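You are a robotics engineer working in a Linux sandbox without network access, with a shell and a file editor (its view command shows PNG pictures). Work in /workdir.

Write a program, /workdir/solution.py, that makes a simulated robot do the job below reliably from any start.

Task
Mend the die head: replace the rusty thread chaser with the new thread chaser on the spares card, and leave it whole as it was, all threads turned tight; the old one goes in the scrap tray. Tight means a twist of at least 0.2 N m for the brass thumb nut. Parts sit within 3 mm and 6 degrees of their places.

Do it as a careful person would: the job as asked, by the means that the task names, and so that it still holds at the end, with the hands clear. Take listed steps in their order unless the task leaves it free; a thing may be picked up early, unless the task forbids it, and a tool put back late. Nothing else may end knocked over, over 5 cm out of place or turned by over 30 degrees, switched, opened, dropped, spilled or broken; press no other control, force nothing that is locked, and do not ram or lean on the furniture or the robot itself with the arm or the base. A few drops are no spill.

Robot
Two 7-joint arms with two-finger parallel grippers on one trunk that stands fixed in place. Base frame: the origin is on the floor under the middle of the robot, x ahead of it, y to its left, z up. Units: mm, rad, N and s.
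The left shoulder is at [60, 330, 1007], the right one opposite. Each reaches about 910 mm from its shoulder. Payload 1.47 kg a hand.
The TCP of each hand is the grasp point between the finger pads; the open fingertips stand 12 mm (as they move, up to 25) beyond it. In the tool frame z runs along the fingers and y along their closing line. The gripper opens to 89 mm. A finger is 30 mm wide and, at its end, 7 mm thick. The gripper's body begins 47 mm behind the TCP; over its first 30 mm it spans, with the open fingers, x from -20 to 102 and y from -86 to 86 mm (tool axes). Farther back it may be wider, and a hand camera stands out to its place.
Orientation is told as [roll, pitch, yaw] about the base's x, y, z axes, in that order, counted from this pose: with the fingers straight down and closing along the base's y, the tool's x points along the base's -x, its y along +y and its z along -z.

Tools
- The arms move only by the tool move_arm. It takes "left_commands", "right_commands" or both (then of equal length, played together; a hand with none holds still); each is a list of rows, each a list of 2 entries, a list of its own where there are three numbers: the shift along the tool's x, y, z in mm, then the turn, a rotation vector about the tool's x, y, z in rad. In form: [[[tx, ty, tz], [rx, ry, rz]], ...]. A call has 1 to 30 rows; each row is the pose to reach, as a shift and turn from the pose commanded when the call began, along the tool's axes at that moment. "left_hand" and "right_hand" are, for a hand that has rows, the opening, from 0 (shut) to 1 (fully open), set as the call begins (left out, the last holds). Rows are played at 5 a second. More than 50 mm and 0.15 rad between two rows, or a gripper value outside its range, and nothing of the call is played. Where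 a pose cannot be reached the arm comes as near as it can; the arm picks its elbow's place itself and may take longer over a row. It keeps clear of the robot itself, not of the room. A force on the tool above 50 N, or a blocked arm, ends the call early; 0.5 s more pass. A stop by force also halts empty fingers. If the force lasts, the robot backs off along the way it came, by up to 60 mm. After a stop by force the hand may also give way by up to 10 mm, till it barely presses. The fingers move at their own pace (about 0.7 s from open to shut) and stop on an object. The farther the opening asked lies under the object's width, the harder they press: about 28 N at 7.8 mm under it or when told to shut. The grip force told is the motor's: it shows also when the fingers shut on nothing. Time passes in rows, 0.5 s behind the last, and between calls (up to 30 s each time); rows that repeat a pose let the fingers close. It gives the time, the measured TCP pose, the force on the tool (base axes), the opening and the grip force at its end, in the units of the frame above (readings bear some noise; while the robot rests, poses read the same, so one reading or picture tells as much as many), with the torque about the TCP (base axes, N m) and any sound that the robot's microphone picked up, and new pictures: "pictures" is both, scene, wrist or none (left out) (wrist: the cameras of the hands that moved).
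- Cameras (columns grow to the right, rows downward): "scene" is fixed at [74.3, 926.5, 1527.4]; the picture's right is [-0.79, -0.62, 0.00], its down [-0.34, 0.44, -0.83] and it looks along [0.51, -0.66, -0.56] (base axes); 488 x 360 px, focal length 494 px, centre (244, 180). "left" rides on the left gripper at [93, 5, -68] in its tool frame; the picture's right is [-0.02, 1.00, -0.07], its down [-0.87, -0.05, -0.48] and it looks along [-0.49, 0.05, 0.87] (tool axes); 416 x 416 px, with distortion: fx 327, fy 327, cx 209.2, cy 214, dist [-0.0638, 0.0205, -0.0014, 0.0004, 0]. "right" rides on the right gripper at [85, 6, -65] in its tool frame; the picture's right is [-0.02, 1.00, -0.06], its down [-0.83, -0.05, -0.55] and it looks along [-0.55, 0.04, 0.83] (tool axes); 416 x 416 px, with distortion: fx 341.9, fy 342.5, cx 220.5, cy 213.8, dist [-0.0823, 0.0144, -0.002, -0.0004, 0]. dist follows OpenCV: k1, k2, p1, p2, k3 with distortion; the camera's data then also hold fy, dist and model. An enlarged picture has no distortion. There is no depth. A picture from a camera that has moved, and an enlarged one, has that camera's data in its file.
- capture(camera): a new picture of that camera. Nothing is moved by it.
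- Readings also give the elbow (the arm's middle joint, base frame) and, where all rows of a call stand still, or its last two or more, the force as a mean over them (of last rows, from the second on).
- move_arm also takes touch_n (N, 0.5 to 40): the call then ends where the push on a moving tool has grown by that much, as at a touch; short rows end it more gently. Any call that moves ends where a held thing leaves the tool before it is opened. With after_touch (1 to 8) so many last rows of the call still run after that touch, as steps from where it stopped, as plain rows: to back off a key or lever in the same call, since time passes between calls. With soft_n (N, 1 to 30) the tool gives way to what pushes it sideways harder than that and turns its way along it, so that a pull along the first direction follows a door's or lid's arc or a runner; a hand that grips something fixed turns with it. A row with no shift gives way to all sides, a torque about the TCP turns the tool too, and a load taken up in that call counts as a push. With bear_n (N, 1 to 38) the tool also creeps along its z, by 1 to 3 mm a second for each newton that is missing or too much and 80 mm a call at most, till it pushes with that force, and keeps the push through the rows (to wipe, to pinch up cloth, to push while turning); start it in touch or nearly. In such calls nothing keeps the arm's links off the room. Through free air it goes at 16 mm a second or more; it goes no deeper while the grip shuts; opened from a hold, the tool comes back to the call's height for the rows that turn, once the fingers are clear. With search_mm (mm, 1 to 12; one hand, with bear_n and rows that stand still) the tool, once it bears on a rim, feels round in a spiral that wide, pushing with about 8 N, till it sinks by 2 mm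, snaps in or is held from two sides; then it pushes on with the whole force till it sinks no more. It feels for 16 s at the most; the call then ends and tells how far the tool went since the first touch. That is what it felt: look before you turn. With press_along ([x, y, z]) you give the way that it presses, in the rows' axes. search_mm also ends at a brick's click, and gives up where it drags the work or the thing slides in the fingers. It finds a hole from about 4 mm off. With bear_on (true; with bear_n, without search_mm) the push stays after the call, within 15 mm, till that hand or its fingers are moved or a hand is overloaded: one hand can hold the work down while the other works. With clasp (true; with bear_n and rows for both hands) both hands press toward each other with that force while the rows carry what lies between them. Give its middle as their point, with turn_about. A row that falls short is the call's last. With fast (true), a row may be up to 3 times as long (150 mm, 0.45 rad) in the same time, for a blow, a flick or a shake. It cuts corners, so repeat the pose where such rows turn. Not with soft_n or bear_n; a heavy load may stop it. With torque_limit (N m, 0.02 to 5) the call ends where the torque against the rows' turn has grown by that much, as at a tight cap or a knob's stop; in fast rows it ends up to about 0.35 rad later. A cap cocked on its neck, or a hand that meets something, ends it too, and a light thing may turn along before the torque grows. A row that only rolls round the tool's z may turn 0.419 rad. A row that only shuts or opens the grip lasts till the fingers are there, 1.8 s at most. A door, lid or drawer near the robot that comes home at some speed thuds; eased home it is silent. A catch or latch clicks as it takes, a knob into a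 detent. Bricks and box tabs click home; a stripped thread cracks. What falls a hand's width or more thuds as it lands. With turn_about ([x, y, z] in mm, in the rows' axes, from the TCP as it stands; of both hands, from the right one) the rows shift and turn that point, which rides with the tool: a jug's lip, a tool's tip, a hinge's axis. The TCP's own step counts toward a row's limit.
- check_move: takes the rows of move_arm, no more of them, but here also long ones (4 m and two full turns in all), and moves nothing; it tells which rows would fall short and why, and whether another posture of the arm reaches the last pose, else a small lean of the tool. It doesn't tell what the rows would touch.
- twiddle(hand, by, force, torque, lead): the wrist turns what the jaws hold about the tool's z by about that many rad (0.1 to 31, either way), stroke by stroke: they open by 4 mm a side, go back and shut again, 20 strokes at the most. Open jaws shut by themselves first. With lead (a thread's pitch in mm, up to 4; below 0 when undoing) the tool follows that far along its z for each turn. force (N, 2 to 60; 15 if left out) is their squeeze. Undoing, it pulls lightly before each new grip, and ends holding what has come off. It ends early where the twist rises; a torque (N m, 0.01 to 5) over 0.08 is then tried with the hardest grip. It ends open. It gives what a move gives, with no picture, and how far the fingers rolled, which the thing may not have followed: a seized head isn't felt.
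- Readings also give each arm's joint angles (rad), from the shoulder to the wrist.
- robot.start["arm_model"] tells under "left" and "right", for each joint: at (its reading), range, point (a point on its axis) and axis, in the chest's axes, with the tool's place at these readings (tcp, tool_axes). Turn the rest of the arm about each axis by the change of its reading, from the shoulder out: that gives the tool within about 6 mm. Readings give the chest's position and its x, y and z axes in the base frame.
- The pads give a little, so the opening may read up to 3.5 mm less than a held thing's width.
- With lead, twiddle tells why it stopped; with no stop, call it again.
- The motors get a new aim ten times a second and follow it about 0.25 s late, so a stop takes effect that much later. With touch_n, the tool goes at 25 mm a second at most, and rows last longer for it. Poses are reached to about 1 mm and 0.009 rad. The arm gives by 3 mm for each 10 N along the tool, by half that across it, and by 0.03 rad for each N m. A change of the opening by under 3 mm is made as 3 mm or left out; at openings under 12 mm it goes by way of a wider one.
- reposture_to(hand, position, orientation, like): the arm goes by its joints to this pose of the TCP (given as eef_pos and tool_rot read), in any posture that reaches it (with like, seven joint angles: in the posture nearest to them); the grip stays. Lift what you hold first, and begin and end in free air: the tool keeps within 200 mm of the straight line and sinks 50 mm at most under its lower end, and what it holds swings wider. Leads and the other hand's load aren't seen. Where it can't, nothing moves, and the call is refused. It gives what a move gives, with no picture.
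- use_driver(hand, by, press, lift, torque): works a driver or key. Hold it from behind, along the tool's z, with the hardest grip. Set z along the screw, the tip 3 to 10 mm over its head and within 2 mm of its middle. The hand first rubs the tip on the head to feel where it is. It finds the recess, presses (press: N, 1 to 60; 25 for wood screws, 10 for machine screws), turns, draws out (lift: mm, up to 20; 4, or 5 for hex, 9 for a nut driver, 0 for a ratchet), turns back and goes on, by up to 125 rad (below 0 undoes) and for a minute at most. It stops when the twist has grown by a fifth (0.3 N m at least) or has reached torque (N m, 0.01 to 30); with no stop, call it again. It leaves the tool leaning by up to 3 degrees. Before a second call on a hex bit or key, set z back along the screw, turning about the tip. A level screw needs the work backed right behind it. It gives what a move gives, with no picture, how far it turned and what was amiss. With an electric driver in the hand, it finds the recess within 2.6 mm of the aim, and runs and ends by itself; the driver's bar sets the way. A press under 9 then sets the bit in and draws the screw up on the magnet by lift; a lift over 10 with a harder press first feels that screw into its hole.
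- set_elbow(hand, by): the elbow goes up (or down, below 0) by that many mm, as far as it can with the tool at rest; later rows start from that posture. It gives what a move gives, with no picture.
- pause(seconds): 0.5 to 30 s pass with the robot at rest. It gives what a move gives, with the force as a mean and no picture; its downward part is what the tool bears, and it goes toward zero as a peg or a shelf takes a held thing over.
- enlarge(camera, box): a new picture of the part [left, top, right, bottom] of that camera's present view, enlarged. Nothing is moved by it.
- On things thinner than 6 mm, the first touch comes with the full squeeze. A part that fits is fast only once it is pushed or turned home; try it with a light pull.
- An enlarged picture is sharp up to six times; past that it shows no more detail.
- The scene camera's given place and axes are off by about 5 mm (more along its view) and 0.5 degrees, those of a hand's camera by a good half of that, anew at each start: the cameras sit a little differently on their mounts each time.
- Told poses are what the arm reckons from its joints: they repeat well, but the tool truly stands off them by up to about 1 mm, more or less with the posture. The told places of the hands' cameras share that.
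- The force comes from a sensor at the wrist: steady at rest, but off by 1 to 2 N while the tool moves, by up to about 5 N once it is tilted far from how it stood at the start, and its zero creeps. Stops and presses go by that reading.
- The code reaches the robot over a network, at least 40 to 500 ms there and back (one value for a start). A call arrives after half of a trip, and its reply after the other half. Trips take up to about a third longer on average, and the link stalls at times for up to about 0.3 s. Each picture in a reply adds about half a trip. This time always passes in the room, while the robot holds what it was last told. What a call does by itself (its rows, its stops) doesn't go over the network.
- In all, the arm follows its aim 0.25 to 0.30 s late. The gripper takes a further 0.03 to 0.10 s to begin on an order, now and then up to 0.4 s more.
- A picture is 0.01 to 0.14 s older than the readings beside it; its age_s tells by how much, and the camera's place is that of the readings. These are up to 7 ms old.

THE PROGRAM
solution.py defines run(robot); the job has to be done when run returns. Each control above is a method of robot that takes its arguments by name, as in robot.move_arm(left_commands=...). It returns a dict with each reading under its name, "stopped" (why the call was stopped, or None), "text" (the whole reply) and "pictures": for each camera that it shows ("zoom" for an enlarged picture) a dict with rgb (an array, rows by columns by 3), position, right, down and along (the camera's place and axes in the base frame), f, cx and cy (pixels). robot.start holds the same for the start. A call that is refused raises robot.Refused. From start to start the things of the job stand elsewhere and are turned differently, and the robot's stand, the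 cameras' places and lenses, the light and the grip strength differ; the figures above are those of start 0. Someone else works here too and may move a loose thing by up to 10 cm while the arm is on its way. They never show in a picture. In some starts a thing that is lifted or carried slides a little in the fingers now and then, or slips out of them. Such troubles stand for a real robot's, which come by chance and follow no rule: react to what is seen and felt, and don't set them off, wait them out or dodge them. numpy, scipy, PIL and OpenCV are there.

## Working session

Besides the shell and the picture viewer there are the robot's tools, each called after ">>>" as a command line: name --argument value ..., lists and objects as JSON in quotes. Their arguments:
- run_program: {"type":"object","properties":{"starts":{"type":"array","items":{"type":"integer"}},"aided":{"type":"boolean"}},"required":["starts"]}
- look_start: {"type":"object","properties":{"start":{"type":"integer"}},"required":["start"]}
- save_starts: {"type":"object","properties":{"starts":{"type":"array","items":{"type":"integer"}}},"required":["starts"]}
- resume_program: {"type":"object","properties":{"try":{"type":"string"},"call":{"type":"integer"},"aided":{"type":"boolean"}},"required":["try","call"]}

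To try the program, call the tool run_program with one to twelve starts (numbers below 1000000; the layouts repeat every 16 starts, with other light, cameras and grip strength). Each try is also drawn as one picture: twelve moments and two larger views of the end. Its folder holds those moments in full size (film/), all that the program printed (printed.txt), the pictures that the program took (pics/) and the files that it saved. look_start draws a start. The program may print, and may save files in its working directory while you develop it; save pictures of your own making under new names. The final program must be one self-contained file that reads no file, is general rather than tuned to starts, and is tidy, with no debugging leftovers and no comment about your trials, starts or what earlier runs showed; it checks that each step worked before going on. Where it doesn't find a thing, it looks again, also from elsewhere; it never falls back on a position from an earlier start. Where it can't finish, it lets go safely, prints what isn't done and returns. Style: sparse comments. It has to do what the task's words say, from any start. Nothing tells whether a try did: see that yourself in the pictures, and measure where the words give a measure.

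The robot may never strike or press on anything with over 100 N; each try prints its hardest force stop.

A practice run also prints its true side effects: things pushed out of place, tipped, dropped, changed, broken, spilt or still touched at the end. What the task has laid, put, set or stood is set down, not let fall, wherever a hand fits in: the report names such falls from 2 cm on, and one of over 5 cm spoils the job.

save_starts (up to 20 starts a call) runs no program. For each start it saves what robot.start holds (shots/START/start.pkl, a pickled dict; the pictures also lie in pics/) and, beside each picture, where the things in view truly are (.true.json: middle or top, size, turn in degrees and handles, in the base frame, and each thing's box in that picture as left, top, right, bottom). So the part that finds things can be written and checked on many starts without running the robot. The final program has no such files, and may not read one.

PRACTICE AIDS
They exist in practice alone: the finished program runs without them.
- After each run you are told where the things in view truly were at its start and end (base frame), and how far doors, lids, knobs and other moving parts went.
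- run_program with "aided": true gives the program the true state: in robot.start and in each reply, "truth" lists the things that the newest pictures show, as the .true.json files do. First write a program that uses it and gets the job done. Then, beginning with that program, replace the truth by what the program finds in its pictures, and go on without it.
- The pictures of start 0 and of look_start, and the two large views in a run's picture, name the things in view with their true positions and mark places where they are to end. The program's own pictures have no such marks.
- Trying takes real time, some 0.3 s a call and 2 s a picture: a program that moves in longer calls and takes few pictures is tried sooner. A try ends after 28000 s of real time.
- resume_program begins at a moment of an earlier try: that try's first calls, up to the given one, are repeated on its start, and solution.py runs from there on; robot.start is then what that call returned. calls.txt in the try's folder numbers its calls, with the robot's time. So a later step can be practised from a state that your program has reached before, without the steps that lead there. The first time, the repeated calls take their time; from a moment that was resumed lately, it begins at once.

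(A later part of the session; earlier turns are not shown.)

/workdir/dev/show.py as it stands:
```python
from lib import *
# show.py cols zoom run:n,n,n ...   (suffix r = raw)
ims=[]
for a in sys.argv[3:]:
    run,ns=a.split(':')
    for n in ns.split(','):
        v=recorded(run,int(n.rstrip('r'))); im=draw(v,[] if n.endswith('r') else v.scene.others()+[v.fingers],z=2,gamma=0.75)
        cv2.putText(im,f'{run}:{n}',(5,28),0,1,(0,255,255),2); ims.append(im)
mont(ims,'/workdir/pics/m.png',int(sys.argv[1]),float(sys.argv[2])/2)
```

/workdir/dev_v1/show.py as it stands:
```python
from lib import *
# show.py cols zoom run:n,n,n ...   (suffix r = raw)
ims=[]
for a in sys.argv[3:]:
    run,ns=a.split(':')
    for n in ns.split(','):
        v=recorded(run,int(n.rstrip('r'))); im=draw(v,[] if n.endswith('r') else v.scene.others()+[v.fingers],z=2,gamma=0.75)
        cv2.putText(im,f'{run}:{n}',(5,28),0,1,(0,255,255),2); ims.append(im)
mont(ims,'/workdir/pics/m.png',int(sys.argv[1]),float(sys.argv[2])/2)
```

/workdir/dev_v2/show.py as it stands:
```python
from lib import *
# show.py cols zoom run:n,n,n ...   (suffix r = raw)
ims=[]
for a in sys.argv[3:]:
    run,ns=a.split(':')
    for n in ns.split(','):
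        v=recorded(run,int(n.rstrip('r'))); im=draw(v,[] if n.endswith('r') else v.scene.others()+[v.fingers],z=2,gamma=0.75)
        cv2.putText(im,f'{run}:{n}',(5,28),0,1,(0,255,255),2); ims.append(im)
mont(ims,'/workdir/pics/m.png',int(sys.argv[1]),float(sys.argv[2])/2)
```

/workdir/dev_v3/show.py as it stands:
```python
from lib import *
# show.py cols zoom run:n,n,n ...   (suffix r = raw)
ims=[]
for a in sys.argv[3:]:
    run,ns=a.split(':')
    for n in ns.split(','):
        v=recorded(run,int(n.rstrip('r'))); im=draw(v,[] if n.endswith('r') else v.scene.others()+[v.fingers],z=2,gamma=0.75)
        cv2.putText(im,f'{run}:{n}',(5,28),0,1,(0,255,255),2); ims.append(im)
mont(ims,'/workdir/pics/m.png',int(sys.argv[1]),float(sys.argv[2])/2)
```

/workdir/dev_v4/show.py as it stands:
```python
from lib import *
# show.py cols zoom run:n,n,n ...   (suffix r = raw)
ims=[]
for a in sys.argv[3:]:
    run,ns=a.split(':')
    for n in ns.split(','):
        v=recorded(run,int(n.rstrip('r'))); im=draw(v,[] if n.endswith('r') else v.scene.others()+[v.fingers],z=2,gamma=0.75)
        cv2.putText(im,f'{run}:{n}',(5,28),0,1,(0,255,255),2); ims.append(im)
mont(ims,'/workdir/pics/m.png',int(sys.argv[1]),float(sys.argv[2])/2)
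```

>>> run_program --starts '[143,145,146,147,148,149,150,151,152,153,154,155]'

```text
start 143: the program ran to its end; ended at 950 s after 546 calls; force stops 0; side effects: none; picture: runs/038_start143/film.png
truly, at the start (base frame, mm): die head body middle [626.0, 136.0, 760.0], turned -118.0 degrees; thread chaser middle [602.0, 128.0, 765.0], turned -163.0 degrees; thread chaser middle [812.0, -104.0, 741.0], turned -145.0 degrees; die head cover middle [626.0, 136.0, 784.0], turned -118.0 degrees; brass thumb nut middle [643.0, 168.0, 793.0], turned 19.0 degrees; brass thumb nut middle [609.0, 103.0, 792.0], turned -118.0 degrees; scrap tray top [618.0, 353.0, 735.0], turned -95.0 degrees; scrap tray middle [618.0, 353.0, 743.0], turned -95.0 degrees; spares card middle [665.0, -92.0, 734.0], turned -44.0 degrees
truly, at the end (base frame, mm): die head body middle [626.0, 136.0, 760.0], turned -118.0 degrees; die head cover middle [625.0, 136.0, 784.0], turned -118.0 degrees; brass thumb nut middle [643.0, 169.0, 792.0], turned -72.0 degrees; brass thumb nut middle [608.0, 103.0, 792.0], turned 45.0 degrees; rusty thread chaser middle [618.0, 353.0, 745.0], turned 18.0 degrees; scrap tray top [618.0, 353.0, 735.0], turned -95.0 degrees; scrap tray middle [618.0, 353.0, 743.0], turned -95.0 degrees; spares card middle [665.0, -92.0, 734.0], turned -44.0 degrees
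done: the die head is mended

start 145: the program ran to its end; ended at 836 s after 519 calls; force stops 0; side effects: none; picture: runs/038_start145/film.png
truly, at the start (base frame, mm): die head body middle [671.0, 36.0, 774.0], turned -124.0 degrees; thread chaser middle [646.0, 31.0, 780.0], turned -169.0 degrees; thread chaser middle [654.0, -231.0, 754.0], turned 71.0 degrees; die head cover middle [671.0, 36.0, 799.0], turned -124.0 degrees; brass thumb nut middle [693.0, 68.0, 808.0], turned -17.0 degrees; brass thumb nut middle [649.0, 4.0, 808.0], turned -33.0 degrees; scrap tray top [663.0, 190.0, 748.0], turned -106.0 degrees; spares card middle [609.0, -146.0, 747.0], turned -99.0 degrees; scrap tray middle [663.0, 190.0, 756.0], turned -106.0 degrees
truly, at the end (base frame, mm): die head body middle [671.0, 36.0, 774.0], turned -124.0 degrees; thread chaser middle [646.0, 31.0, 779.0], turned -169.0 degrees; die head cover middle [670.0, 36.0, 799.0], turned -124.0 degrees; brass thumb nut middle [693.0, 68.0, 807.0], turned -30.0 degrees; brass thumb nut middle [649.0, 4.0, 808.0], turned -13.0 degrees; rusty thread chaser middle [663.0, 190.0, 758.0], turned -169.0 degrees; scrap tray top [663.0, 190.0, 748.0], turned -106.0 degrees; spares card middle [609.0, -146.0, 747.0], turned -99.0 degrees; scrap tray middle [663.0, 190.0, 756.0], turned -106.0 degrees
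done: the die head is mended

start 146: the program ran to its end; ended at 1084 s after 581 calls; force stops 0; side effects: none; picture: runs/038_start146/film.png
truly, at the start (base frame, mm): die head body middle [632.0, 95.0, 774.0], turned -80.0 degrees; thread chaser middle [678.0, -128.0, 754.0], turned 64.0 degrees; thread chaser middle [610.0, 110.0, 780.0], turned 145.0 degrees; die head cover middle [632.0, 95.0, 800.0], turned -80.0 degrees; brass thumb nut middle [625.0, 134.0, 810.0], turned -101.0 degrees; brass thumb nut middle [639.0, 55.0, 812.0], turned -37.0 degrees; scrap tray top [603.0, 246.0, 747.0], turned -165.0 degrees; scrap tray middle [603.0, 246.0, 755.0], turned -165.0 degrees; leaflet middle [832.0, 85.0, 886.0], turned -85.0 degrees; spares card middle [646.0, -57.0, 746.0], turned -86.0 degrees
truly, at the end (base frame, mm): die head body middle [631.0, 95.0, 774.0], turned -80.0 degrees; thread chaser middle [610.0, 110.0, 780.0], turned 145.0 degrees; die head cover middle [631.0, 95.0, 800.0], turned -80.0 degrees; brass thumb nut middle [624.0, 134.0, 809.0], turned -73.0 degrees; brass thumb nut middle [639.0, 56.0, 809.0], turned -2.0 degrees; rusty thread chaser middle [604.0, 247.0, 758.0], turned -155.0 degrees; scrap tray top [603.0, 246.0, 747.0], turned -165.0 degrees; scrap tray middle [603.0, 246.0, 755.0], turned -165.0 degrees; spares card middle [646.0, -57.0, 746.0], turned -86.0 degrees
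done: the die head is mended

start 147: the program ran to its end; ended at 839 s after 506 calls; force stops 0; side effects: none; picture: runs/038_start147/film.png
truly, at the start (base frame, mm): die head body middle [666.0, 125.0, 778.0], turned -9.0 degrees; thread chaser middle [588.0, -48.0, 759.0], turned 99.0 degrees; die head cover middle [666.0, 125.0, 802.0], turned -9.0 degrees; brass thumb nut middle [629.0, 131.0, 811.0], turned -49.0 degrees; brass thumb nut middle [703.0, 119.0, 810.0], turned 73.0 degrees; scrap tray top [625.0, 357.0, 753.0], turned -76.0 degrees; scrap tray middle [625.0, 357.0, 761.0], turned -76.0 degrees
truly, at the end (base frame, mm): die head body middle [666.0, 125.0, 778.0], turned -9.0 degrees; die head cover middle [666.0, 125.0, 802.0], turned -10.0 degrees; brass thumb nut middle [629.0, 131.0, 810.0], turned 52.0 degrees; brass thumb nut middle [703.0, 119.0, 810.0], turned -122.0 degrees; rusty thread chaser middle [623.0, 356.0, 763.0], turned -144.0 degrees; scrap tray top [625.0, 357.0, 753.0], turned -76.0 degrees; scrap tray middle [625.0, 357.0, 761.0], turned -76.0 degrees
done: the die head is mended

start 148: the program ran to its end; ended at 886 s after 486 calls; force stops 0; side effects: none; picture: runs/038_start148/film.png
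truly, at the start (base frame, mm): die head body middle [624.0, -6.0, 773.0], turned -85.0 degrees; thread chaser middle [700.0, -160.0, 753.0], turned -109.0 degrees; thread chaser middle [604.0, 10.0, 779.0], turned 140.0 degrees; die head cover middle [624.0, -6.0, 798.0], turned -85.0 degrees; brass thumb nut middle [620.0, 33.0, 807.0], turned -85.0 degrees; brass thumb nut middle [627.0, -45.0, 807.0], turned -85.0 degrees; scrap tray top [677.0, 210.0, 747.0], turned 136.0 degrees; scrap tray middle [677.0, 210.0, 755.0], turned 136.0 degrees; spares card middle [624.0, -126.0, 746.0], turned -101.0 degrees
truly, at the end (base frame, mm): die head body middle [624.0, -6.0, 773.0], turned -85.0 degrees; thread chaser middle [604.0, 10.0, 779.0], turned 140.0 degrees; die head cover middle [624.0, -6.0, 798.0], turned -85.0 degrees; brass thumb nut middle [620.0, 33.0, 807.0], turned -40.0 degrees; brass thumb nut middle [627.0, -45.0, 807.0], turned -37.0 degrees; rusty thread chaser middle [677.0, 210.0, 757.0], turned -160.0 degrees; scrap tray top [677.0, 210.0, 747.0], turned 136.0 degrees; scrap tray middle [677.0, 210.0, 755.0], turned 136.0 degrees; spares card middle [624.0, -126.0, 746.0], turned -101.0 degrees
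done: the die head is mended

start 149: the program ran to its end; ended at 1482 s after 729 calls; force stops 0; side effects: none; picture: runs/038_start149/film.png
truly, at the start (base frame, mm): die head body middle [686.0, -42.0, 774.0], turned -96.0 degrees; thread chaser middle [574.0, -56.0, 756.0], turned 53.0 degrees; die head cover middle [686.0, -42.0, 798.0], turned -96.0 degrees; brass thumb nut middle [690.0, -5.0, 809.0], turned 108.0 degrees; brass thumb nut middle [682.0, -79.0, 808.0], turned -114.0 degrees; scrap tray top [629.0, 161.0, 750.0], turned -124.0 degrees; spares card middle [627.0, -214.0, 749.0], turned -98.0 degrees
truly, at the end (base frame, mm): die head body middle [686.0, -42.0, 774.0], turned -96.0 degrees; thread chaser middle [705.0, -27.0, 780.0], turned 38.0 degrees; die head cover middle [686.0, -42.0, 798.0], turned -97.0 degrees; brass thumb nut middle [690.0, -5.0, 807.0], turned -70.0 degrees; brass thumb nut middle [682.0, -79.0, 807.0], turned 164.0 degrees; rusty thread chaser middle [630.0, 163.0, 760.0], turned 39.0 degrees; scrap tray top [629.0, 161.0, 750.0], turned -124.0 degrees; spares card middle [627.0, -214.0, 749.0], turned -98.0 degrees; scrap tray middle [629.0, 161.0, 758.0], turned -124.0 degrees
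mishap: the cover slipped out of the fingers
mishap: the thumb nut slipped out of the fingers
done: the die head is mended

start 150: the program ran to its end; ended at 844 s after 506 calls; force stops 0; side effects: none; picture: runs/038_start150/film.png
truly, at the start (base frame, mm): die head body middle [646.0, -127.0, 769.0], turned -68.0 degrees; thread chaser middle [562.0, -1.0, 749.0], turned -99.0 degrees; thread chaser middle [622.0, -117.0, 775.0], turned 157.0 degrees; die head cover middle [645.0, -127.0, 794.0], turned -69.0 degrees; brass thumb nut middle [631.0, -91.0, 804.0], turned -83.0 degrees; brass thumb nut middle [660.0, -164.0, 804.0], turned -127.0 degrees; scrap tray top [686.0, 94.0, 742.0], turned -117.0 degrees; scrap tray middle [686.0, 94.0, 750.0], turned -117.0 degrees; spares card middle [661.0, -309.0, 742.0], turned -53.0 degrees
truly, at the end (base frame, mm): die head body middle [646.0, -127.0, 769.0], turned -69.0 degrees; thread chaser middle [635.0, -151.0, 775.0], turned -114.0 degrees; thread chaser middle [656.0, -103.0, 775.0], turned 66.0 degrees; thread chaser middle [622.0, -117.0, 775.0], turned 156.0 degrees; die head cover middle [646.0, -127.0, 794.0], turned -68.0 degrees; brass thumb nut middle [632.0, -91.0, 803.0], turned 64.0 degrees; brass thumb nut middle [660.0, -164.0, 803.0], turned 43.0 degrees; rusty thread chaser middle [687.0, 95.0, 753.0], turned 37.0 degrees; scrap tray top [686.0, 94.0, 742.0], turned -117.0 degrees; spares card middle [661.0, -309.0, 742.0], turned -53.0 degrees; scrap tray middle [686.0, 94.0, 750.0], turned -117.0 degrees
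done: the die head is mended

start 151: the program ran to its end; ended at 1058 s after 613 calls; force stops 0; side effects: none; picture: runs/038_start151/film.png
truly, at the start (base frame, mm): die head body middle [651.0, -39.0, 767.0], turned -78.0 degrees; thread chaser middle [693.0, -236.0, 748.0], turned -124.0 degrees; thread chaser middle [629.0, -25.0, 773.0], turned 147.0 degrees; die head cover middle [651.0, -39.0, 793.0], turned -78.0 degrees; brass thumb nut middle [643.0, -1.0, 804.0], turned 178.0 degrees; brass thumb nut middle [660.0, -77.0, 802.0], turned 35.0 degrees; scrap tray top [613.0, 252.0, 741.0], turned -109.0 degrees; scrap tray middle [613.0, 252.0, 749.0], turned -109.0 degrees
truly, at the end (base frame, mm): die head body middle [651.0, -39.0, 767.0], turned -78.0 degrees; thread chaser middle [629.0, -25.0, 773.0], turned 147.0 degrees; die head cover middle [651.0, -39.0, 793.0], turned -78.0 degrees; brass thumb nut middle [643.0, -1.0, 801.0], turned -66.0 degrees; brass thumb nut middle [659.0, -77.0, 802.0], turned 80.0 degrees; rusty thread chaser middle [615.0, 253.0, 752.0], turned 27.0 degrees; scrap tray top [613.0, 252.0, 741.0], turned -109.0 degrees; scrap tray middle [613.0, 252.0, 749.0], turned -109.0 degrees; spares card middle [673.0, -163.0, 740.0], turned -75.0 degrees
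mishap: the cover is not where it was
done: the die head is mended

start 152: the program ran to its end; ended at 1292 s after 745 calls; force stops 0; side effects: none; picture: runs/038_start152/film.png
truly, at the start (base frame, mm): die head body middle [648.0, 70.0, 761.0], turned -105.0 degrees; thread chaser middle [626.0, 57.0, 766.0], turned -150.0 degrees; thread chaser middle [674.0, 185.0, 741.0], turned 121.0 degrees; die head cover middle [648.0, 70.0, 786.0], turned -105.0 degrees; brass thumb nut middle [659.0, 107.0, 794.0], turned -105.0 degrees; brass thumb nut middle [638.0, 32.0, 794.0], turned -105.0 degrees; scrap tray top [603.0, 322.0, 734.0], turned -74.0 degrees; spares card middle [643.0, -91.0, 733.0], turned -95.0 degrees; scrap tray middle [603.0, 322.0, 743.0], turned -74.0 degrees
truly, at the end (base frame, mm): die head body middle [648.0, 70.0, 761.0], turned -105.0 degrees; thread chaser middle [636.0, 92.0, 766.0], turned 120.0 degrees; die head cover middle [648.0, 70.0, 786.0], turned -105.0 degrees; brass thumb nut middle [658.0, 107.0, 794.0], turned -13.0 degrees; brass thumb nut middle [638.0, 32.0, 795.0], turned -18.0 degrees; rusty thread chaser middle [605.0, 324.0, 751.0], turned -51.0 degrees; scrap tray top [603.0, 324.0, 734.0], turned -74.0 degrees; scrap tray middle [603.0, 324.0, 743.0], turned -74.0 degrees; spares card middle [643.0, -91.0, 733.0], turned -95.0 degrees
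mishap: the thumb nut slipped out of the fingers
mishap: the left arm fell short
mishap: the left arm fell short
mishap: the rusty thread chaser slipped out of the fingers
mishap: the new thread chaser is not where it was
mishap: the thumb nut is no longer under the hand
done: the die head is mended

start 153: the program ran to its end; ended at 1299 s after 594 calls; force stops 0; side effects: none; picture: runs/038_start153/film.png
truly, at the start (base frame, mm): die head body middle [676.0, -2.0, 777.0], turned -160.0 degrees; thread chaser middle [676.0, -233.0, 757.0], turned -156.0 degrees; die head cover middle [676.0, -3.0, 802.0], turned -160.0 degrees; brass thumb nut middle [712.0, 11.0, 811.0], turned -160.0 degrees; brass thumb nut middle [639.0, -16.0, 812.0], turned 123.0 degrees; scrap tray top [672.0, 239.0, 751.0], turned 18.0 degrees; spares card middle [616.0, -165.0, 750.0], turned -69.0 degrees; scrap tray middle [672.0, 239.0, 759.0], turned 18.0 degrees
truly, at the end (base frame, mm): die head body middle [676.0, -2.0, 777.0], turned -160.0 degrees; die head cover middle [676.0, -2.0, 802.0], turned -160.0 degrees; brass thumb nut middle [712.0, 11.0, 811.0], turned -136.0 degrees; brass thumb nut middle [639.0, -16.0, 811.0], turned 74.0 degrees; rusty thread chaser middle [675.0, 240.0, 761.0], turned 35.0 degrees; scrap tray top [672.0, 239.0, 751.0], turned 18.0 degrees; spares card middle [616.0, -165.0, 750.0], turned -69.0 degrees; scrap tray middle [672.0, 239.0, 759.0], turned 18.0 degrees
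done: the die head is mended

start 154: the program ran to its end; ended at 1180 s after 568 calls; force stops 0; side effects: none; picture: runs/038_start154/film.png
truly, at the start (base frame, mm): die head body middle [640.0, -26.0, 767.0], turned -109.0 degrees; thread chaser middle [617.0, -37.0, 773.0], turned -154.0 degrees; thread chaser middle [726.0, 65.0, 748.0], turned -77.0 degrees; thread chaser middle [629.0, -3.0, 773.0], turned 116.0 degrees; die head cover middle [640.0, -26.0, 792.0], turned -109.0 degrees; brass thumb nut middle [653.0, 10.0, 802.0], turned -128.0 degrees; brass thumb nut middle [628.0, -62.0, 800.0], turned -109.0 degrees; scrap tray top [646.0, 174.0, 741.0], turned -58.0 degrees; spares card middle [622.0, -259.0, 741.0], turned -39.0 degrees; scrap tray middle [646.0, 174.0, 750.0], turned -58.0 degrees
truly, at the end (base frame, mm): die head body middle [640.0, -26.0, 767.0], turned -109.0 degrees; thread chaser middle [663.0, -15.0, 773.0], turned 25.0 degrees; thread chaser middle [629.0, -3.0, 773.0], turned 116.0 degrees; die head cover middle [640.0, -26.0, 792.0], turned -109.0 degrees; brass thumb nut middle [653.0, 10.0, 800.0], turned -54.0 degrees; brass thumb nut middle [628.0, -62.0, 801.0], turned 123.0 degrees; rusty thread chaser middle [647.0, 175.0, 752.0], turned 26.0 degrees; scrap tray top [646.0, 174.0, 741.0], turned -58.0 degrees; spares card middle [622.0, -259.0, 741.0], turned -39.0 degrees; scrap tray middle [646.0, 174.0, 750.0], turned -58.0 degrees
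done: the die head is mended

start 155: the program ran to its end; ended at 835 s after 476 calls; force stops 0; side effects: none; picture: runs/038_start155/film.png
truly, at the start (base frame, mm): die head body middle [679.0, 16.0, 763.0], turned -75.0 degrees; thread chaser middle [667.0, -6.0, 768.0], turned -120.0 degrees; thread chaser middle [592.0, -46.0, 744.0], turned -64.0 degrees; thread chaser middle [658.0, 28.0, 768.0], turned 150.0 degrees; die head cover middle [679.0, 16.0, 787.0], turned -75.0 degrees; brass thumb nut middle [670.0, 52.0, 797.0], turned 4.0 degrees; brass thumb nut middle [689.0, -21.0, 797.0], turned 33.0 degrees; scrap tray top [626.0, 230.0, 737.0], turned -103.0 degrees; scrap tray middle [626.0, 230.0, 745.0], turned -103.0 degrees; spares card middle [692.0, -143.0, 736.0], turned -111.0 degrees
truly, at the end (base frame, mm): die head body middle [679.0, 16.0, 763.0], turned -75.0 degrees; thread chaser middle [702.0, 3.0, 768.0], turned -30.0 degrees; thread chaser middle [658.0, 28.0, 768.0], turned 150.0 degrees; die head cover middle [680.0, 16.0, 787.0], turned -75.0 degrees; brass thumb nut middle [669.0, 52.0, 796.0], turned -22.0 degrees; brass thumb nut middle [689.0, -21.0, 796.0], turned 44.0 degrees; rusty thread chaser middle [629.0, 231.0, 748.0], turned 30.0 degrees; scrap tray top [626.0, 230.0, 737.0], turned -103.0 degrees; scrap tray middle [626.0, 230.0, 745.0], turned -103.0 degrees; spares card middle [692.0, -143.0, 736.0], turned -111.0 degrees
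done: the die head is mended
```

```bash
cd /workdir/dev && cp -r /workdir/dev /workdir/dev_v5 2>/dev/null; grep -n "!!" ../runs/038_start152/log.txt | cut -c1-150 | sed 's/  */ /g' | head -40; ls ../runs/038_start152; cat ../runs/038_start152/printed.txt
```

```text
199: !! carry Trouble('the thumb nut slipped out of the fingers')
200: !! park Trouble('the thumb nut slipped out of the fingers')
201: !! remove Trouble('the thumb nut slipped out of the fingers')
353: !! reach_for Trouble('the left arm fell short')
354: !! pick Trouble('the left arm fell short')
355: !! restand Trouble('the left arm fell short')
356: !! remove Trouble('the left arm fell short')
413: !! reach_for Trouble('the left arm fell short')
414: !! pick Trouble('the left arm fell short')
415: !! restand Trouble('the left arm fell short')
416: !! remove Trouble('the left arm fell short')
744: !! carry Trouble('the rusty thread chaser slipped out of the fingers')
745: !! scrap Trouble('the rusty thread chaser slipped out of the fingers')
844: !! reach_for Trouble('the new thread chaser is not where it was')
845: !! pick Trouble('the new thread chaser is not where it was')
846: !! fetch Trouble('the new thread chaser is not where it was')
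847: !! insert Trouble('the new thread chaser is not where it was')
1237: !! reach_for Trouble('the thumb nut is no longer under the hand')
1238: !! pick Trouble('the thumb nut is no longer under the hand')
1239: !! fetch Trouble('the thumb nut is no longer under the hand')
1240: !! fit_nut Trouble('the thumb nut is no longer under the hand')
bare.png
calls.txt
film
film.png
log.txt
pics
printed.txt
solution.py
views.pkl
mishap: the thumb nut slipped out of the fingers
mishap: the left arm fell short
mishap: the left arm fell short
mishap: the rusty thread chaser slipped out of the fingers
mishap: the new thread chaser is not where it was
mishap: the thumb nut is no longer under the hand
done: the die head is mended
```

```bash
cd /workdir/dev && sed -n '325,356p;395,416p;455,500p' ../runs/038_start152/log.txt | sed 's/^ *//' | cut -c1-260; echo ....; sed -n '1215,1300p' ../runs/038_start152/log.txt | sed 's/^ *//' | cut -c1-200
```

```text
> discover thumb nut@[605.0 170.9 745.3 y3.6 t90.0] (v32,v33,v34) [616.65 171.67 743.75]
support thumb nut@[604.0 181.4 744.7 y93.5 t90.1] s0.986 (v32,v33,v34) 0.92
support thumb nut@[618.7 182.7 731.6 y-1.2 t8.2] s0.986 (v32,v33,v34) 0.54
support thumb nut@[623.7 194.8 741.3 y-97.8 t76.7] s0.986 (v32,v33,v34) 0.57
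support thumb nut@[612.0 192.3 747.2 y-84.8 t77.5] s0.986 (v32,v33,v34) 0.50
support thumb nut@[619.8 172.7 735.8 y111.6 t41.0] s0.986 (v32,v33,v34) 0.58
support thumb nut@[611.6 176.2 755.5 y64.6 t148.3] s0.986 (v32,v33,v34) 0.60
> recognise thumb nut@[605.0 170.9 745.3 y3.6 t90.0] thumb nut@[604.0 181.4 744.7 y93.5 t90.1] (v32,v33,v34)
support thumb nut@[604.0 181.5 744.7 y92.9 t90.1] s0.986 (v32,v33,v34) 0.92
support thumb nut@[628.7 183.4 743.6 y-81.5 t91.0] s0.986 (v32,v33,v34) 0.44
support thumb nut@[640.6 184.0 744.6 y89.0 t89.6] s0.986 (v32,v33,v34) 0.67
support thumb nut@[604.0 181.4 744.7 y94.2 t90.0] s0.986 (v32,v33,v34) 0.92
< recognise True cpu 0.5
< discover True cpu 3.7
< spot True cpu 3.8
< locate None cpu 3.8
< check_standing None cpu 3.9
< restand None cpu 5.3
> retire
306 l 15 [409.3 340.1 999.8 y17.1 t179.6] e [-0.7  0.1 -0.2] F [-0.2  0.7  0.1] M 0.0 w 80.3 0.1 j [-0.5 -0.5  0.4]   
> restand thumb nut@[604.0 181.4 744.7 y94.2 t90.0] 
> ways_up thumb nut@[604.0 181.4 744.7 y94.2 t90.0] (14)  3 -0.10
< ways_up <generator object Handler.ways_up at 0x7f787275efc0> cpu 0.0
> pick thumb nut@[604.0 181.4 744.7 y94.2 t90.0] (left,G[-16.7 -1.1 26.9 y-176.1 t117.0]w26.6h4.8,[614.0 176.0 730.7 y-29.7 t0.0])
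> reach_for thumb nut@[604.0 181.4 744.7 y94.2 t90.0] left G[-16.7 -1.1 26.9 y-176.1 t117.0]w26.6h4.8
310 l 4 [559.9 339.9 999.7 y17.2 t179.8] e [-0.1 -0.1 -0.3] F [0.1 0.3 0.1] M 0.0 w 80.3 0.0 j [-1.3  0.7  1.6]   
317 l 28 [641.2 183.9 865.7 y-176.0 t152.8] e [0. 0. 0.] F [-0.6  0.9  0.2] M 0.06 w 46.5 0.1 j [0.1 1.3 0.5]   SHORT
['left hand out of reach, approached as far as the arm can: row 27 (row 27: the arm is stretched; short by 17.0 mm and 0.0 rad)', "left joints allow a turn about the tool's z of: [3.491, -2.793]"] [ 0.1   1.26  0.49  0.36 -0.3   2.    0.38]
!! reach_for Trouble('the left arm fell short')
!! pick Trouble('the left arm fell short')
!! restand Trouble('the left arm fell short')
!! remove Trouble('the left arm fell short')
support thumb nut@[603.5 181.1 744.9 y-85.4 t90.1] s0.986 (v37,v38,v39) 0.89
support thumb nut@[640.3 183.9 745.2 y90.8 t90.4] s0.986 (v37,v38,v39) 0.65
support thumb nut@[603.6 181.1 744.9 y94.2 t90.0] s0.986 (v37,v38,v39) 0.89
< recognise True cpu 0.7
< discover True cpu 3.9
< spot True cpu 4.0
< locate None cpu 4.0
> remove thumb nut@[603.6 181.1 744.9 y94.2 t90.0]
> retire
348 l 12 [410.4 340.5 999.9 y17.3 t179.6] e [ 0.4  0.5 -0.1] F [-0.1  0.1  0.5] M 0.0 w 80.3 0.1 j [-1.8  0.9  2.2]   
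> restand thumb nut@[603.6 181.1 744.9 y94.2 t90.0] 
> ways_up thumb nut@[603.6 181.1 744.9 y94.2 t90.0] (14)  3 -0.10
< ways_up <generator object Handler.ways_up at 0x7f787275efc0> cpu 0.0
> pick thumb nut@[603.6 181.1 744.9 y94.2 t90.0] (left,G[-18.1 3.1 26.0 y170.1 t117.0]w26.6h4.0,[614.0 176.0 731.0 y-76.0 t0.0])
> reach_for thumb nut@[603.6 181.1 744.9 y94.2 t90.0] left G[-18.1 3.1 26.0 y170.1 t117.0]w26.6h4.0
350 l 4 [560.8 341.1 1000.5 y17.3 t179.6] e [0.8 1.1 0.5] F [-0.2  0.2  0.5] M 0.0 w 80.3 0.0 j [-1.3  0.7  1.6]   
356 l 28 [642.6 186.0 867.1 y-175.4 t153.0] e [0. 0. 0.] F [-0.5  1.1 -0.2] M 0.1 w 46.5 0.1 j [0.1 1.2 0.5]   SHORT
['left hand out of reach, approached as far as the arm can: row 27 (row 27: the arm is stretched; short by 16.0 mm and 0.0 rad)', "left joints allow a turn about the tool's z of: [3.491, -2.793]"] [ 0.08  1.23  0.53  0.42 -0.32  1.98  0.4 ]
!! reach_for Trouble('the left arm fell short')
!! pick Trouble('the left arm fell short')
!! restand Trouble('the left arm fell short')
!! remove Trouble('the left arm fell short')
support thumb nut@[640.3 184.0 744.9 y74.1 t89.7] s0.986 (v42,v43,v44) 0.64
support thumb nut@[603.7 181.2 745.0 y-85.5 t90.0] s0.986 (v42,v43,v44) 0.88
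< recognise True cpu 0.9
< discover True cpu 4.5
< spot True cpu 4.7
< locate None cpu 4.7
> remove thumb nut@[603.7 181.2 745.0 y-85.5 t90.0]
> retire
390 l 15 [409.5 339.9 1000.0 y17.0 t179.9] e [-0.5 -0.1  0. ] F [ 0.  -0.1  0.6] M 0.0 w 80.3 0.0 j [-1.9  0.9  2.2]   
> restand thumb nut@[603.7 181.2 745.0 y-85.5 t90.0] 
> ways_up thumb nut@[603.7 181.2 745.0 y-85.5 t90.0] (14)  3 -0.10
< ways_up <generator object Handler.ways_up at 0x7f787275ee80> cpu 0.0
> ways_up thumb nut@[605.1 169.9 738.2 y32.9 t67.6] ([614.   176.   731.04])  3 0.10
< ways_up <generator object Handler.ways_up at 0x7f787275efc0> cpu 0.0
> pick thumb nut@[603.7 181.2 745.0 y-85.5 t90.0] (left,G[-17.8 -0.2 18.3 y0.6 t90.0]w26.6h6.0,[605.1 169.9 738.2 y32.9 t67.6])
> reach_for thumb nut@[603.7 181.2 745.0 y-85.5 t90.0] left G[-17.8 -0.2 18.3 y0.6 t90.0]w26.6h6.0
392 l 4 [560.2 339.2 999.6 y17.1 t179.7] e [ 0.2 -0.8 -0.4] F [ 0.   0.  -0.3] M -0.01 w 80.3 0.0 j [-1.3  0.7  1.6]   
394 l 6 [621.9 182.0 861.7 y4.4 t179.7] e [-0.1 -0.7 -1.3] F [-0.1  0.3  0.3] M 0.0 w 46.5 0.0 j [-0.6  0.9  1.2]   
look 45
support thumb nut@[604.1 181.5 745.0 y-85.6 t90.0] s0.986 (v45) 0.95
396 l 7 [621.4 182.1 788.4 y4.4 t179.8] e [-1.  -0.8 -1.3] F [-0.1  0.1  0.3] M 0.0 w 34.4 0.0 j [-0.6  1.   1.1]   
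look 46
support thumb nut@[604.5 181.4 744.1 y-85.6 t90.0] s0.986 (v46) 0.93
398 l 4 [622.6 182.8 787.6 y4.4 t179.9] e [-0.2 -0.  -1.2] F [0.2 0.  0.3] M 0.01 w 34.4 0.1 j [-0.6  1.   1.1] {'touch_n': 5}  
399 l 3 [622.6 182.9 788.6 y4.4 t179.9] e [-0.2  0.  -0.9] F [0.  0.  0.3] M 0.0 w 34.4 0.1 j [-0.6  1.   1.1] {'touch_n': 5}  
402 l 11 [622.5 183.0 761.6 y4.4 t179.9] e [-0.3  0.2 -0.3] F [-0.3  0.2  0. ] M 0.01 w 34.4 0.0 j [-0.6  1.1  1.1] {'touch_n': 5}  
403 l 1 [622.5 183.0 761.7 y4.4 t179.9] e [-0.3  0.2 -0.2] F [-0.4  0.5  0.3] M 0.01 w 27.3 18.1 j [-0.6  1.1  1.1]   
> take thumb nut@[604.5 181.4 744.1 y-85.6 t90.0]
look 47
405 l 5 [622.1 182.9 780.2 y4.4 t179.9] e [-0.7  0.1  0.3] F [ 0.   0.2 -0.6] M 0.0 w 27.3 17.8 j [-0.6  1.   1.1] {'touch_n': 25}  
> carry [605.1 169.9 738.2 y32.9 t67.6]
406 l 1 [622.0 182.9 792.1 y4.3 t179.7] e [-0.8  0.1 -0. ] F [-0.2  0.3 -0.2] M 0.0 w 27.3 18.2 j [-0.6  1.   1.1]   
408 l 7 [613.1 175.8 791.5 y34.0 t157.5] e [-0.6 -0.  -0.4] F [ 0.5 -0.8 -0.9] M 0.06 w 27.3 18.4 j [-0.5  0.8  1. ]   
> check_slide
look 48
support thumb nut@[604.5 169.8 768.1 y33.2 t67.5] s0.986 (v48) 0.97
support thumb nut@[604.6 169.9 768.2 y33.2 t68.4] s0.986 (v48) 0.97
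support thumb nut@[604.6 169.9 768.2 y33.2 t68.4] s0.986 (v48) 0.97
support thumb nut@[603.9 169.5 761.3 y33.3 t64.6] s0.986 (v48) 0.54
> set_down [605.1 169.9 738.2 y32.9 t67.6]
409 l 1 [612.9 175.3 789.0 y34.0 t157.6] e [-0.8 -0.5 -0.5] F [ 0.6 -0.6 -0.4] M 0.05 w 27.3 18.5 j [-0.5  0.8  1. ]   
412 l 18 [613.4 175.7 761.1 y34.0 t157.5] e [0. 0. 0.] F [ 0.3 -0.7  0.1] M 0.05 w 27.3 18.1 j [-0.5  0.8  0.9] {'touch_n': 3.5} row 12 (left hand): the force on the tool changed by as much as  
> release thumb nut@[604.7 170.0 738.2 y32.9 t67.6]
413 l 1 [613.4 175.7 761.1 y34.5 t157.5] e [0. 0. 0.] F [ 0.2 -0.6  0. ] M 0.05 w 34.7 0.2 j [-0.4  0.8  0.9]   
415 l 7 [613.4 176.2 794.1 y34.5 t157.5] e [-0.1  0.6 -0.3] F [ 0.6 -0.8 -0.3] M 0.06 w 34.7 0.0 j [-0.5  0.8  1. ] {'touch_n': 15}  
< set_down True cpu 0.0
....
support thumb nut@[658.5 107.2 819.6 y1.4 t178.6] s0.986 (v112,v113) 0.54
support thumb nut@[658.0 107.2 782.9 y1.3 t0.0] s0.986 (v112,v113) 0.86
< recognise True cpu 0.3
< attempt None cpu 2.0
< manages True cpu 2.0
> manages  thumb nut@[629.7 -20.5 731.2 y129.9 t0.0]
> attempt  thumb nut@[629.7 -20.5 731.2 y129.9 t0.0]
> retire
983 l 10 [410.0 339.8 999.1 y17.2 t179.8] e [ 0.  -0.2 -0.9] F [0.  1.1 0.4] M -0.01 w 80.3 0.0 j [-1.7  1.1  2.2]   
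> fit_nut thumb nut@[629.7 -20.5 731.2 y129.9 t0.0]
> plan_strokes thumb nut@[629.7 -20.5 731.2 y129.9 t0.0]
< plan_strokes (left,0,-0.60,2.20) cpu 0.3
> fetch thumb nut@[629.7 -20.5 731.2 y129.9 t0.0] 
> pick thumb nut@[629.7 -20.5 731.2 y129.9 t0.0] (left,G[0.0 0.0 39.4 y-90.0 t180.0]w26.6h6.0,[637.6 32.6 783.3 y159.9 t0.0])
> reach_for thumb nut@[629.7 -20.5 731.2 y129.9 t0.0] left G[0.0 0.0 39.4 y-90.0 t180.0]w26.6h6.0
986 l 4 [560.1 340.4 999.9 y17.3 t179.6] e [ 0.1  0.4 -0.1] F [0.  0.7 0.3] M -0.01 w 80.3 0.1 j [-1.3  0.7  1.6]   
988 l 10 [629.2 -20.5 861.8 y39.8 t179.9] e [-0.5 -0.  -1.3] F [0.1 1.  0.4] M -0.02 w 47.1 0.1 j [0. 1. 1.]   
look 114
support thumb nut@[629.2 -20.3 731.4 y130.2 t0.0] s0.986 (v114) 0.97
991 l 8 [628.3 -19.8 785.1 y40.3 t179.9] e [-0.9  0.5 -0.9] F [-0.1  0.9 -0.1] M -0.01 w 35.3 0.1 j [0.  1.1 0.9]   
look 115
support thumb nut@[629.2 -20.3 731.5 y130.7 t0.0] s0.986 (v115) 0.18
!! reach_for Trouble('the thumb nut is no longer under the hand')
!! pick Trouble('the thumb nut is no longer under the hand')
!! fetch Trouble('the thumb nut is no longer under the hand')
!! fit_nut Trouble('the thumb nut is no longer under the hand')
> free_hand
992 l 3 [628.2 -19.9 785.3 y40.3 t179.9] e [-1.   0.4 -0.7] F [-0.1  0.9  0.1] M -0.01 w 35.3 0.1 j [0.  1.1 0.9]   
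> retire
994 l 5 [628.0 -20.8 862.3 y40.2 t179.9] e [-0.2 -0.9 -0.8] F [0.1 0.6 0.1] M -0.01 w 35.3 0.2 j [0. 1. 1.]   
997 l 11 [411.2 339.9 1000.1 y17.1 t179.9] e [ 1.2 -0.1  0.1] F [-0.1  0.5  0.1] M 0.0 w 35.3 0.1 j [-1.8  0.9  2.2]   
> check_head
> look_at_head
> look_round [647.94  69.73 778.39] 90
998 l 4 [561.8 339.3 1001.1 y17.1 t179.8] e [ 1.8 -0.7  1.1] F [ 0.2  1.2 -0.3] M 0.01 w 35.3 0.1 j [-1.3  0.8  1.7]   
1001 l 9 [657.6 67.2 868.0 y-12.5 t179.9] e [ 0.4 -0.5 -0.4] F [ 0.4  1.3 -0.2] M -0.01 w 80.0 0.0 j [-0.2  1.1  1.2]   
look 116
1004 l 12 [653.1 77.2 868.2 y62.0 t179.7] e [ 0.7 -0.9 -0.2] F [0.  0.7 0.3] M 0.0 w 80.0 0.1 j [-0.2  1.   1. ]   
look 117
< look_round (v116,v117) cpu 0.1
< look_at_head (v116,v117) cpu 0.1
> track_head (v116,v117)
support die head@[647.7 69.6 731.2 y74.8 t0.0] s0.986 (v116,v117) 0.85
< track_head True cpu 0.2
< check_head (v116,v117) cpu 0.3
> locate thumb nut@[629.2 -20.3 731.4 y130.2 t0.0]
> spot thumb nut@[629.2 -20.3 731.4 y130.2 t0.0] [629.23 -20.3  743.05] (0.00,1.10,2.20)
> look_round [629.23 -20.3  744.19] 125 61.50 (0.00,1.10,2.20)
1008 l 15 [622.7 -16.6 868.4 y-31.8 t179.9] e [ 0.3 -0.5 -0.8] F [-0.2  0.8  0.3] M -0.01 w 80.0 0.1 j [-0.1  1.1  1.2]   
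look 118
1011 l 11 [611.8 -18.4 867.7 y31.2 t174.2] e [ 0.  -0.5 -0.5] F [0.  1.1 0.2] M -0.02 w 80.0 0.2 j [-0.2  1.   1.2]   
look 119
1014 l 11 [619.6 -22.5 868.6 y94.3 t174.2] e [ 0.4 -0.8 -0.4] F [0.2 1.2 0. ] M -0.03 w 80.0 0.0 j [-0.1  0.9  1. ]   
look 120
< look_round (v118,v119,v120) cpu 0.1
> discover thumb nut@[629.2 -20.3 731.4 y130.2 t0.0] (v118,v119,v120) [629.23 -20.3  744.19]
support thumb nut@[617.2 -82.5 738.6 y107.8 t78.2] s0.986 (v118,v119,v120) 0.39
support thumb nut@[626.0 -67.1 753.0 y-162.8 t102.6] s0.986 (v118,v119,v120) 0.33
support thumb nut@[635.8 -80.3 747.7 y-177.5 t96.5] s0.986 (v118,v119,v120) 0.19
support thumb nut@[634.6 -67.0 735.4 y-157.0 t66.6] s0.986 (v118,v119,v120) 0.24
support thumb nut@[622.4 -63.4 732.4 y-133.2 t32.0] s0.986 (v118,v119,v120) 0.29
< discover False cpu 3.2
< spot False cpu 3.3
> survey
> sweep [-200.42  -90.42   14.58  124.58  229.58  339.58]
1021 l 15 [571.1 338.9 995.4 y0.0 t179.8] e [ 1.1 -0.7  0.4] F [0.2 1.  0. ] M -0.01 w 80.0 0.0 j [-1.2  0.9  1.7]   
look 121
1022 l 4 [570.9 228.6 995.7 y-0.0 t179.8] e [ 0.9 -1.   0.7] F [-0.2  0.8  0.1] M -0.01 w 13.9 0.1 j [-1.   0.8  1.6]   
look 122
1024 l 4 [570.6 123.6 995.3 y-0.0 t179.8] e [ 0.6 -1.   0.3] F [-0.3  1.1 -0.1] M -0.01 w 49.9 0.1 j [-0.6  0.8  1.5]   
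look 123
> retire
1026 l 7 [411.0 339.9 1001.0 y17.1 t179.9] e [ 1.  -0.1  1. ] F [-0.1  0.5  0. ] M -0.01 w 49.9 0.1 j [-1.8  1.   2.2]   
1027 r 4 [560.7 -339.2 999.6 y-16.9 t179.6] e [ 0.7  0.8 -0.4] F [ 0.  -0.3 -0.2] M -0.01 w 49.3 0.1 j [-1.3  0.8  1.7]   
1029 r 5 [569.6 -199.8 994.7 y0.3 t179.8] e [-0.4  0.6 -0.3] F [ 0.1 -0.3 -0.3] M -0.02 w 80.0 0.0 j [-0.9  0.8  1.6]   
look 124
1031 r 4 [568.5 -89.5 995.1 y0.4 t179.7] e [-1.5  0.9  0.1] F [ 0.1  0.  -0.4] M -0.02 w 13.6 0.1 j [-0.5  0.8  1.5]   
look 125
1032 r 4 [567.4 15.5 994.6 y0.3 t179.7] e [-2.6  0.9 -0.4] F [-0.3  0.  -0.2] M -0.01 w 49.6 0.0 j [-0.1  0.9  1.3]   
look 126
< sweep (v121,v122,v123,v124,v125) cpu 0.1
< survey (v121,v122,v123,v124,v125) cpu 0.6
> likely_places thumb nut@[629.2 -20.3 731.4 y130.2 t0.0] (v121,v122,v123,v124,v125)
support thumb nut@[691.2 -26.3 738.5 y0.5 t67.6] s0.986 (v121,v122,v123,v124,v125) 0.81
support thumb nut@[691.2 -26.3 738.5 y0.5 t67.6] s0.986 (v121,v122,v123,v124,v125) 0.81
support thumb nut@[749.2 344.3 747.0 y-72.9 t90.0] s0.986 (v121,v122,v123,v124,v125) 0.46
```

View /workdir/runs/038_start152/film.png

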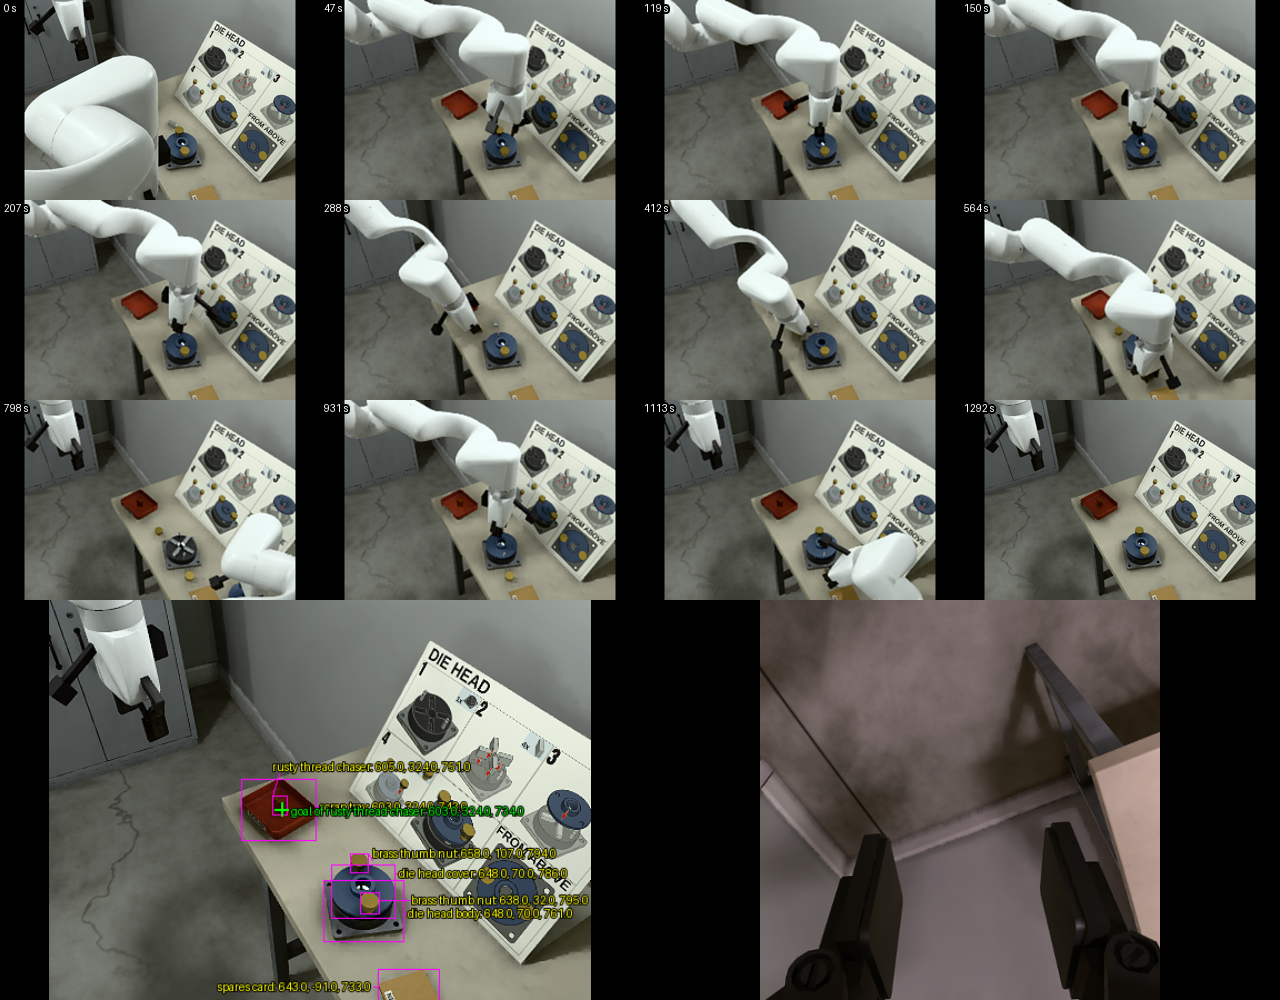

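```bash
cd /workdir/dev && export OMP_NUM_THREADS=1 && python3 show.py 4 0.6 038_start152:114,115,118,126 && ls pics | head -3; grep -n "behind" p[0-9]*.py
```

```text
p4_scene.py:198:        """The longest straight border of the bare bench behind the die head is the leaflet's foot."""
p4_scene.py:203:            before, behind = (self.bare[self.grid.index(line + x * foot[:3, 0])] for x in (-3, 4))
p4_scene.py:204:            if np.sum(before & ~behind) > best[0]:
p4_scene.py:205:                best = np.sum(before & ~behind), (foot, before, behind)
p4_scene.py:208:        foot, before, behind = best[1]
p4_scene.py:209:        runs, _ = ndimage.label(ndimage.binary_closing(~behind, iterations=4))
p5_hands.py:18:    def behind(self, T):
p5_hands.py:257:        self.travel(arm, self.behind(part.pose @ grasp.tool), grasp.opening + 12)
p5_hands.py:338:        self.travel(self.arm, self.behind(self.arm.aim), self.grasp.opening + 12)ls: cannot access 'pics': No such file or directory
```

View /workdir/dev/pics/m.png

```text
The path /workdir/dev/pics/m.png does not exist. Please provide a valid path.
```

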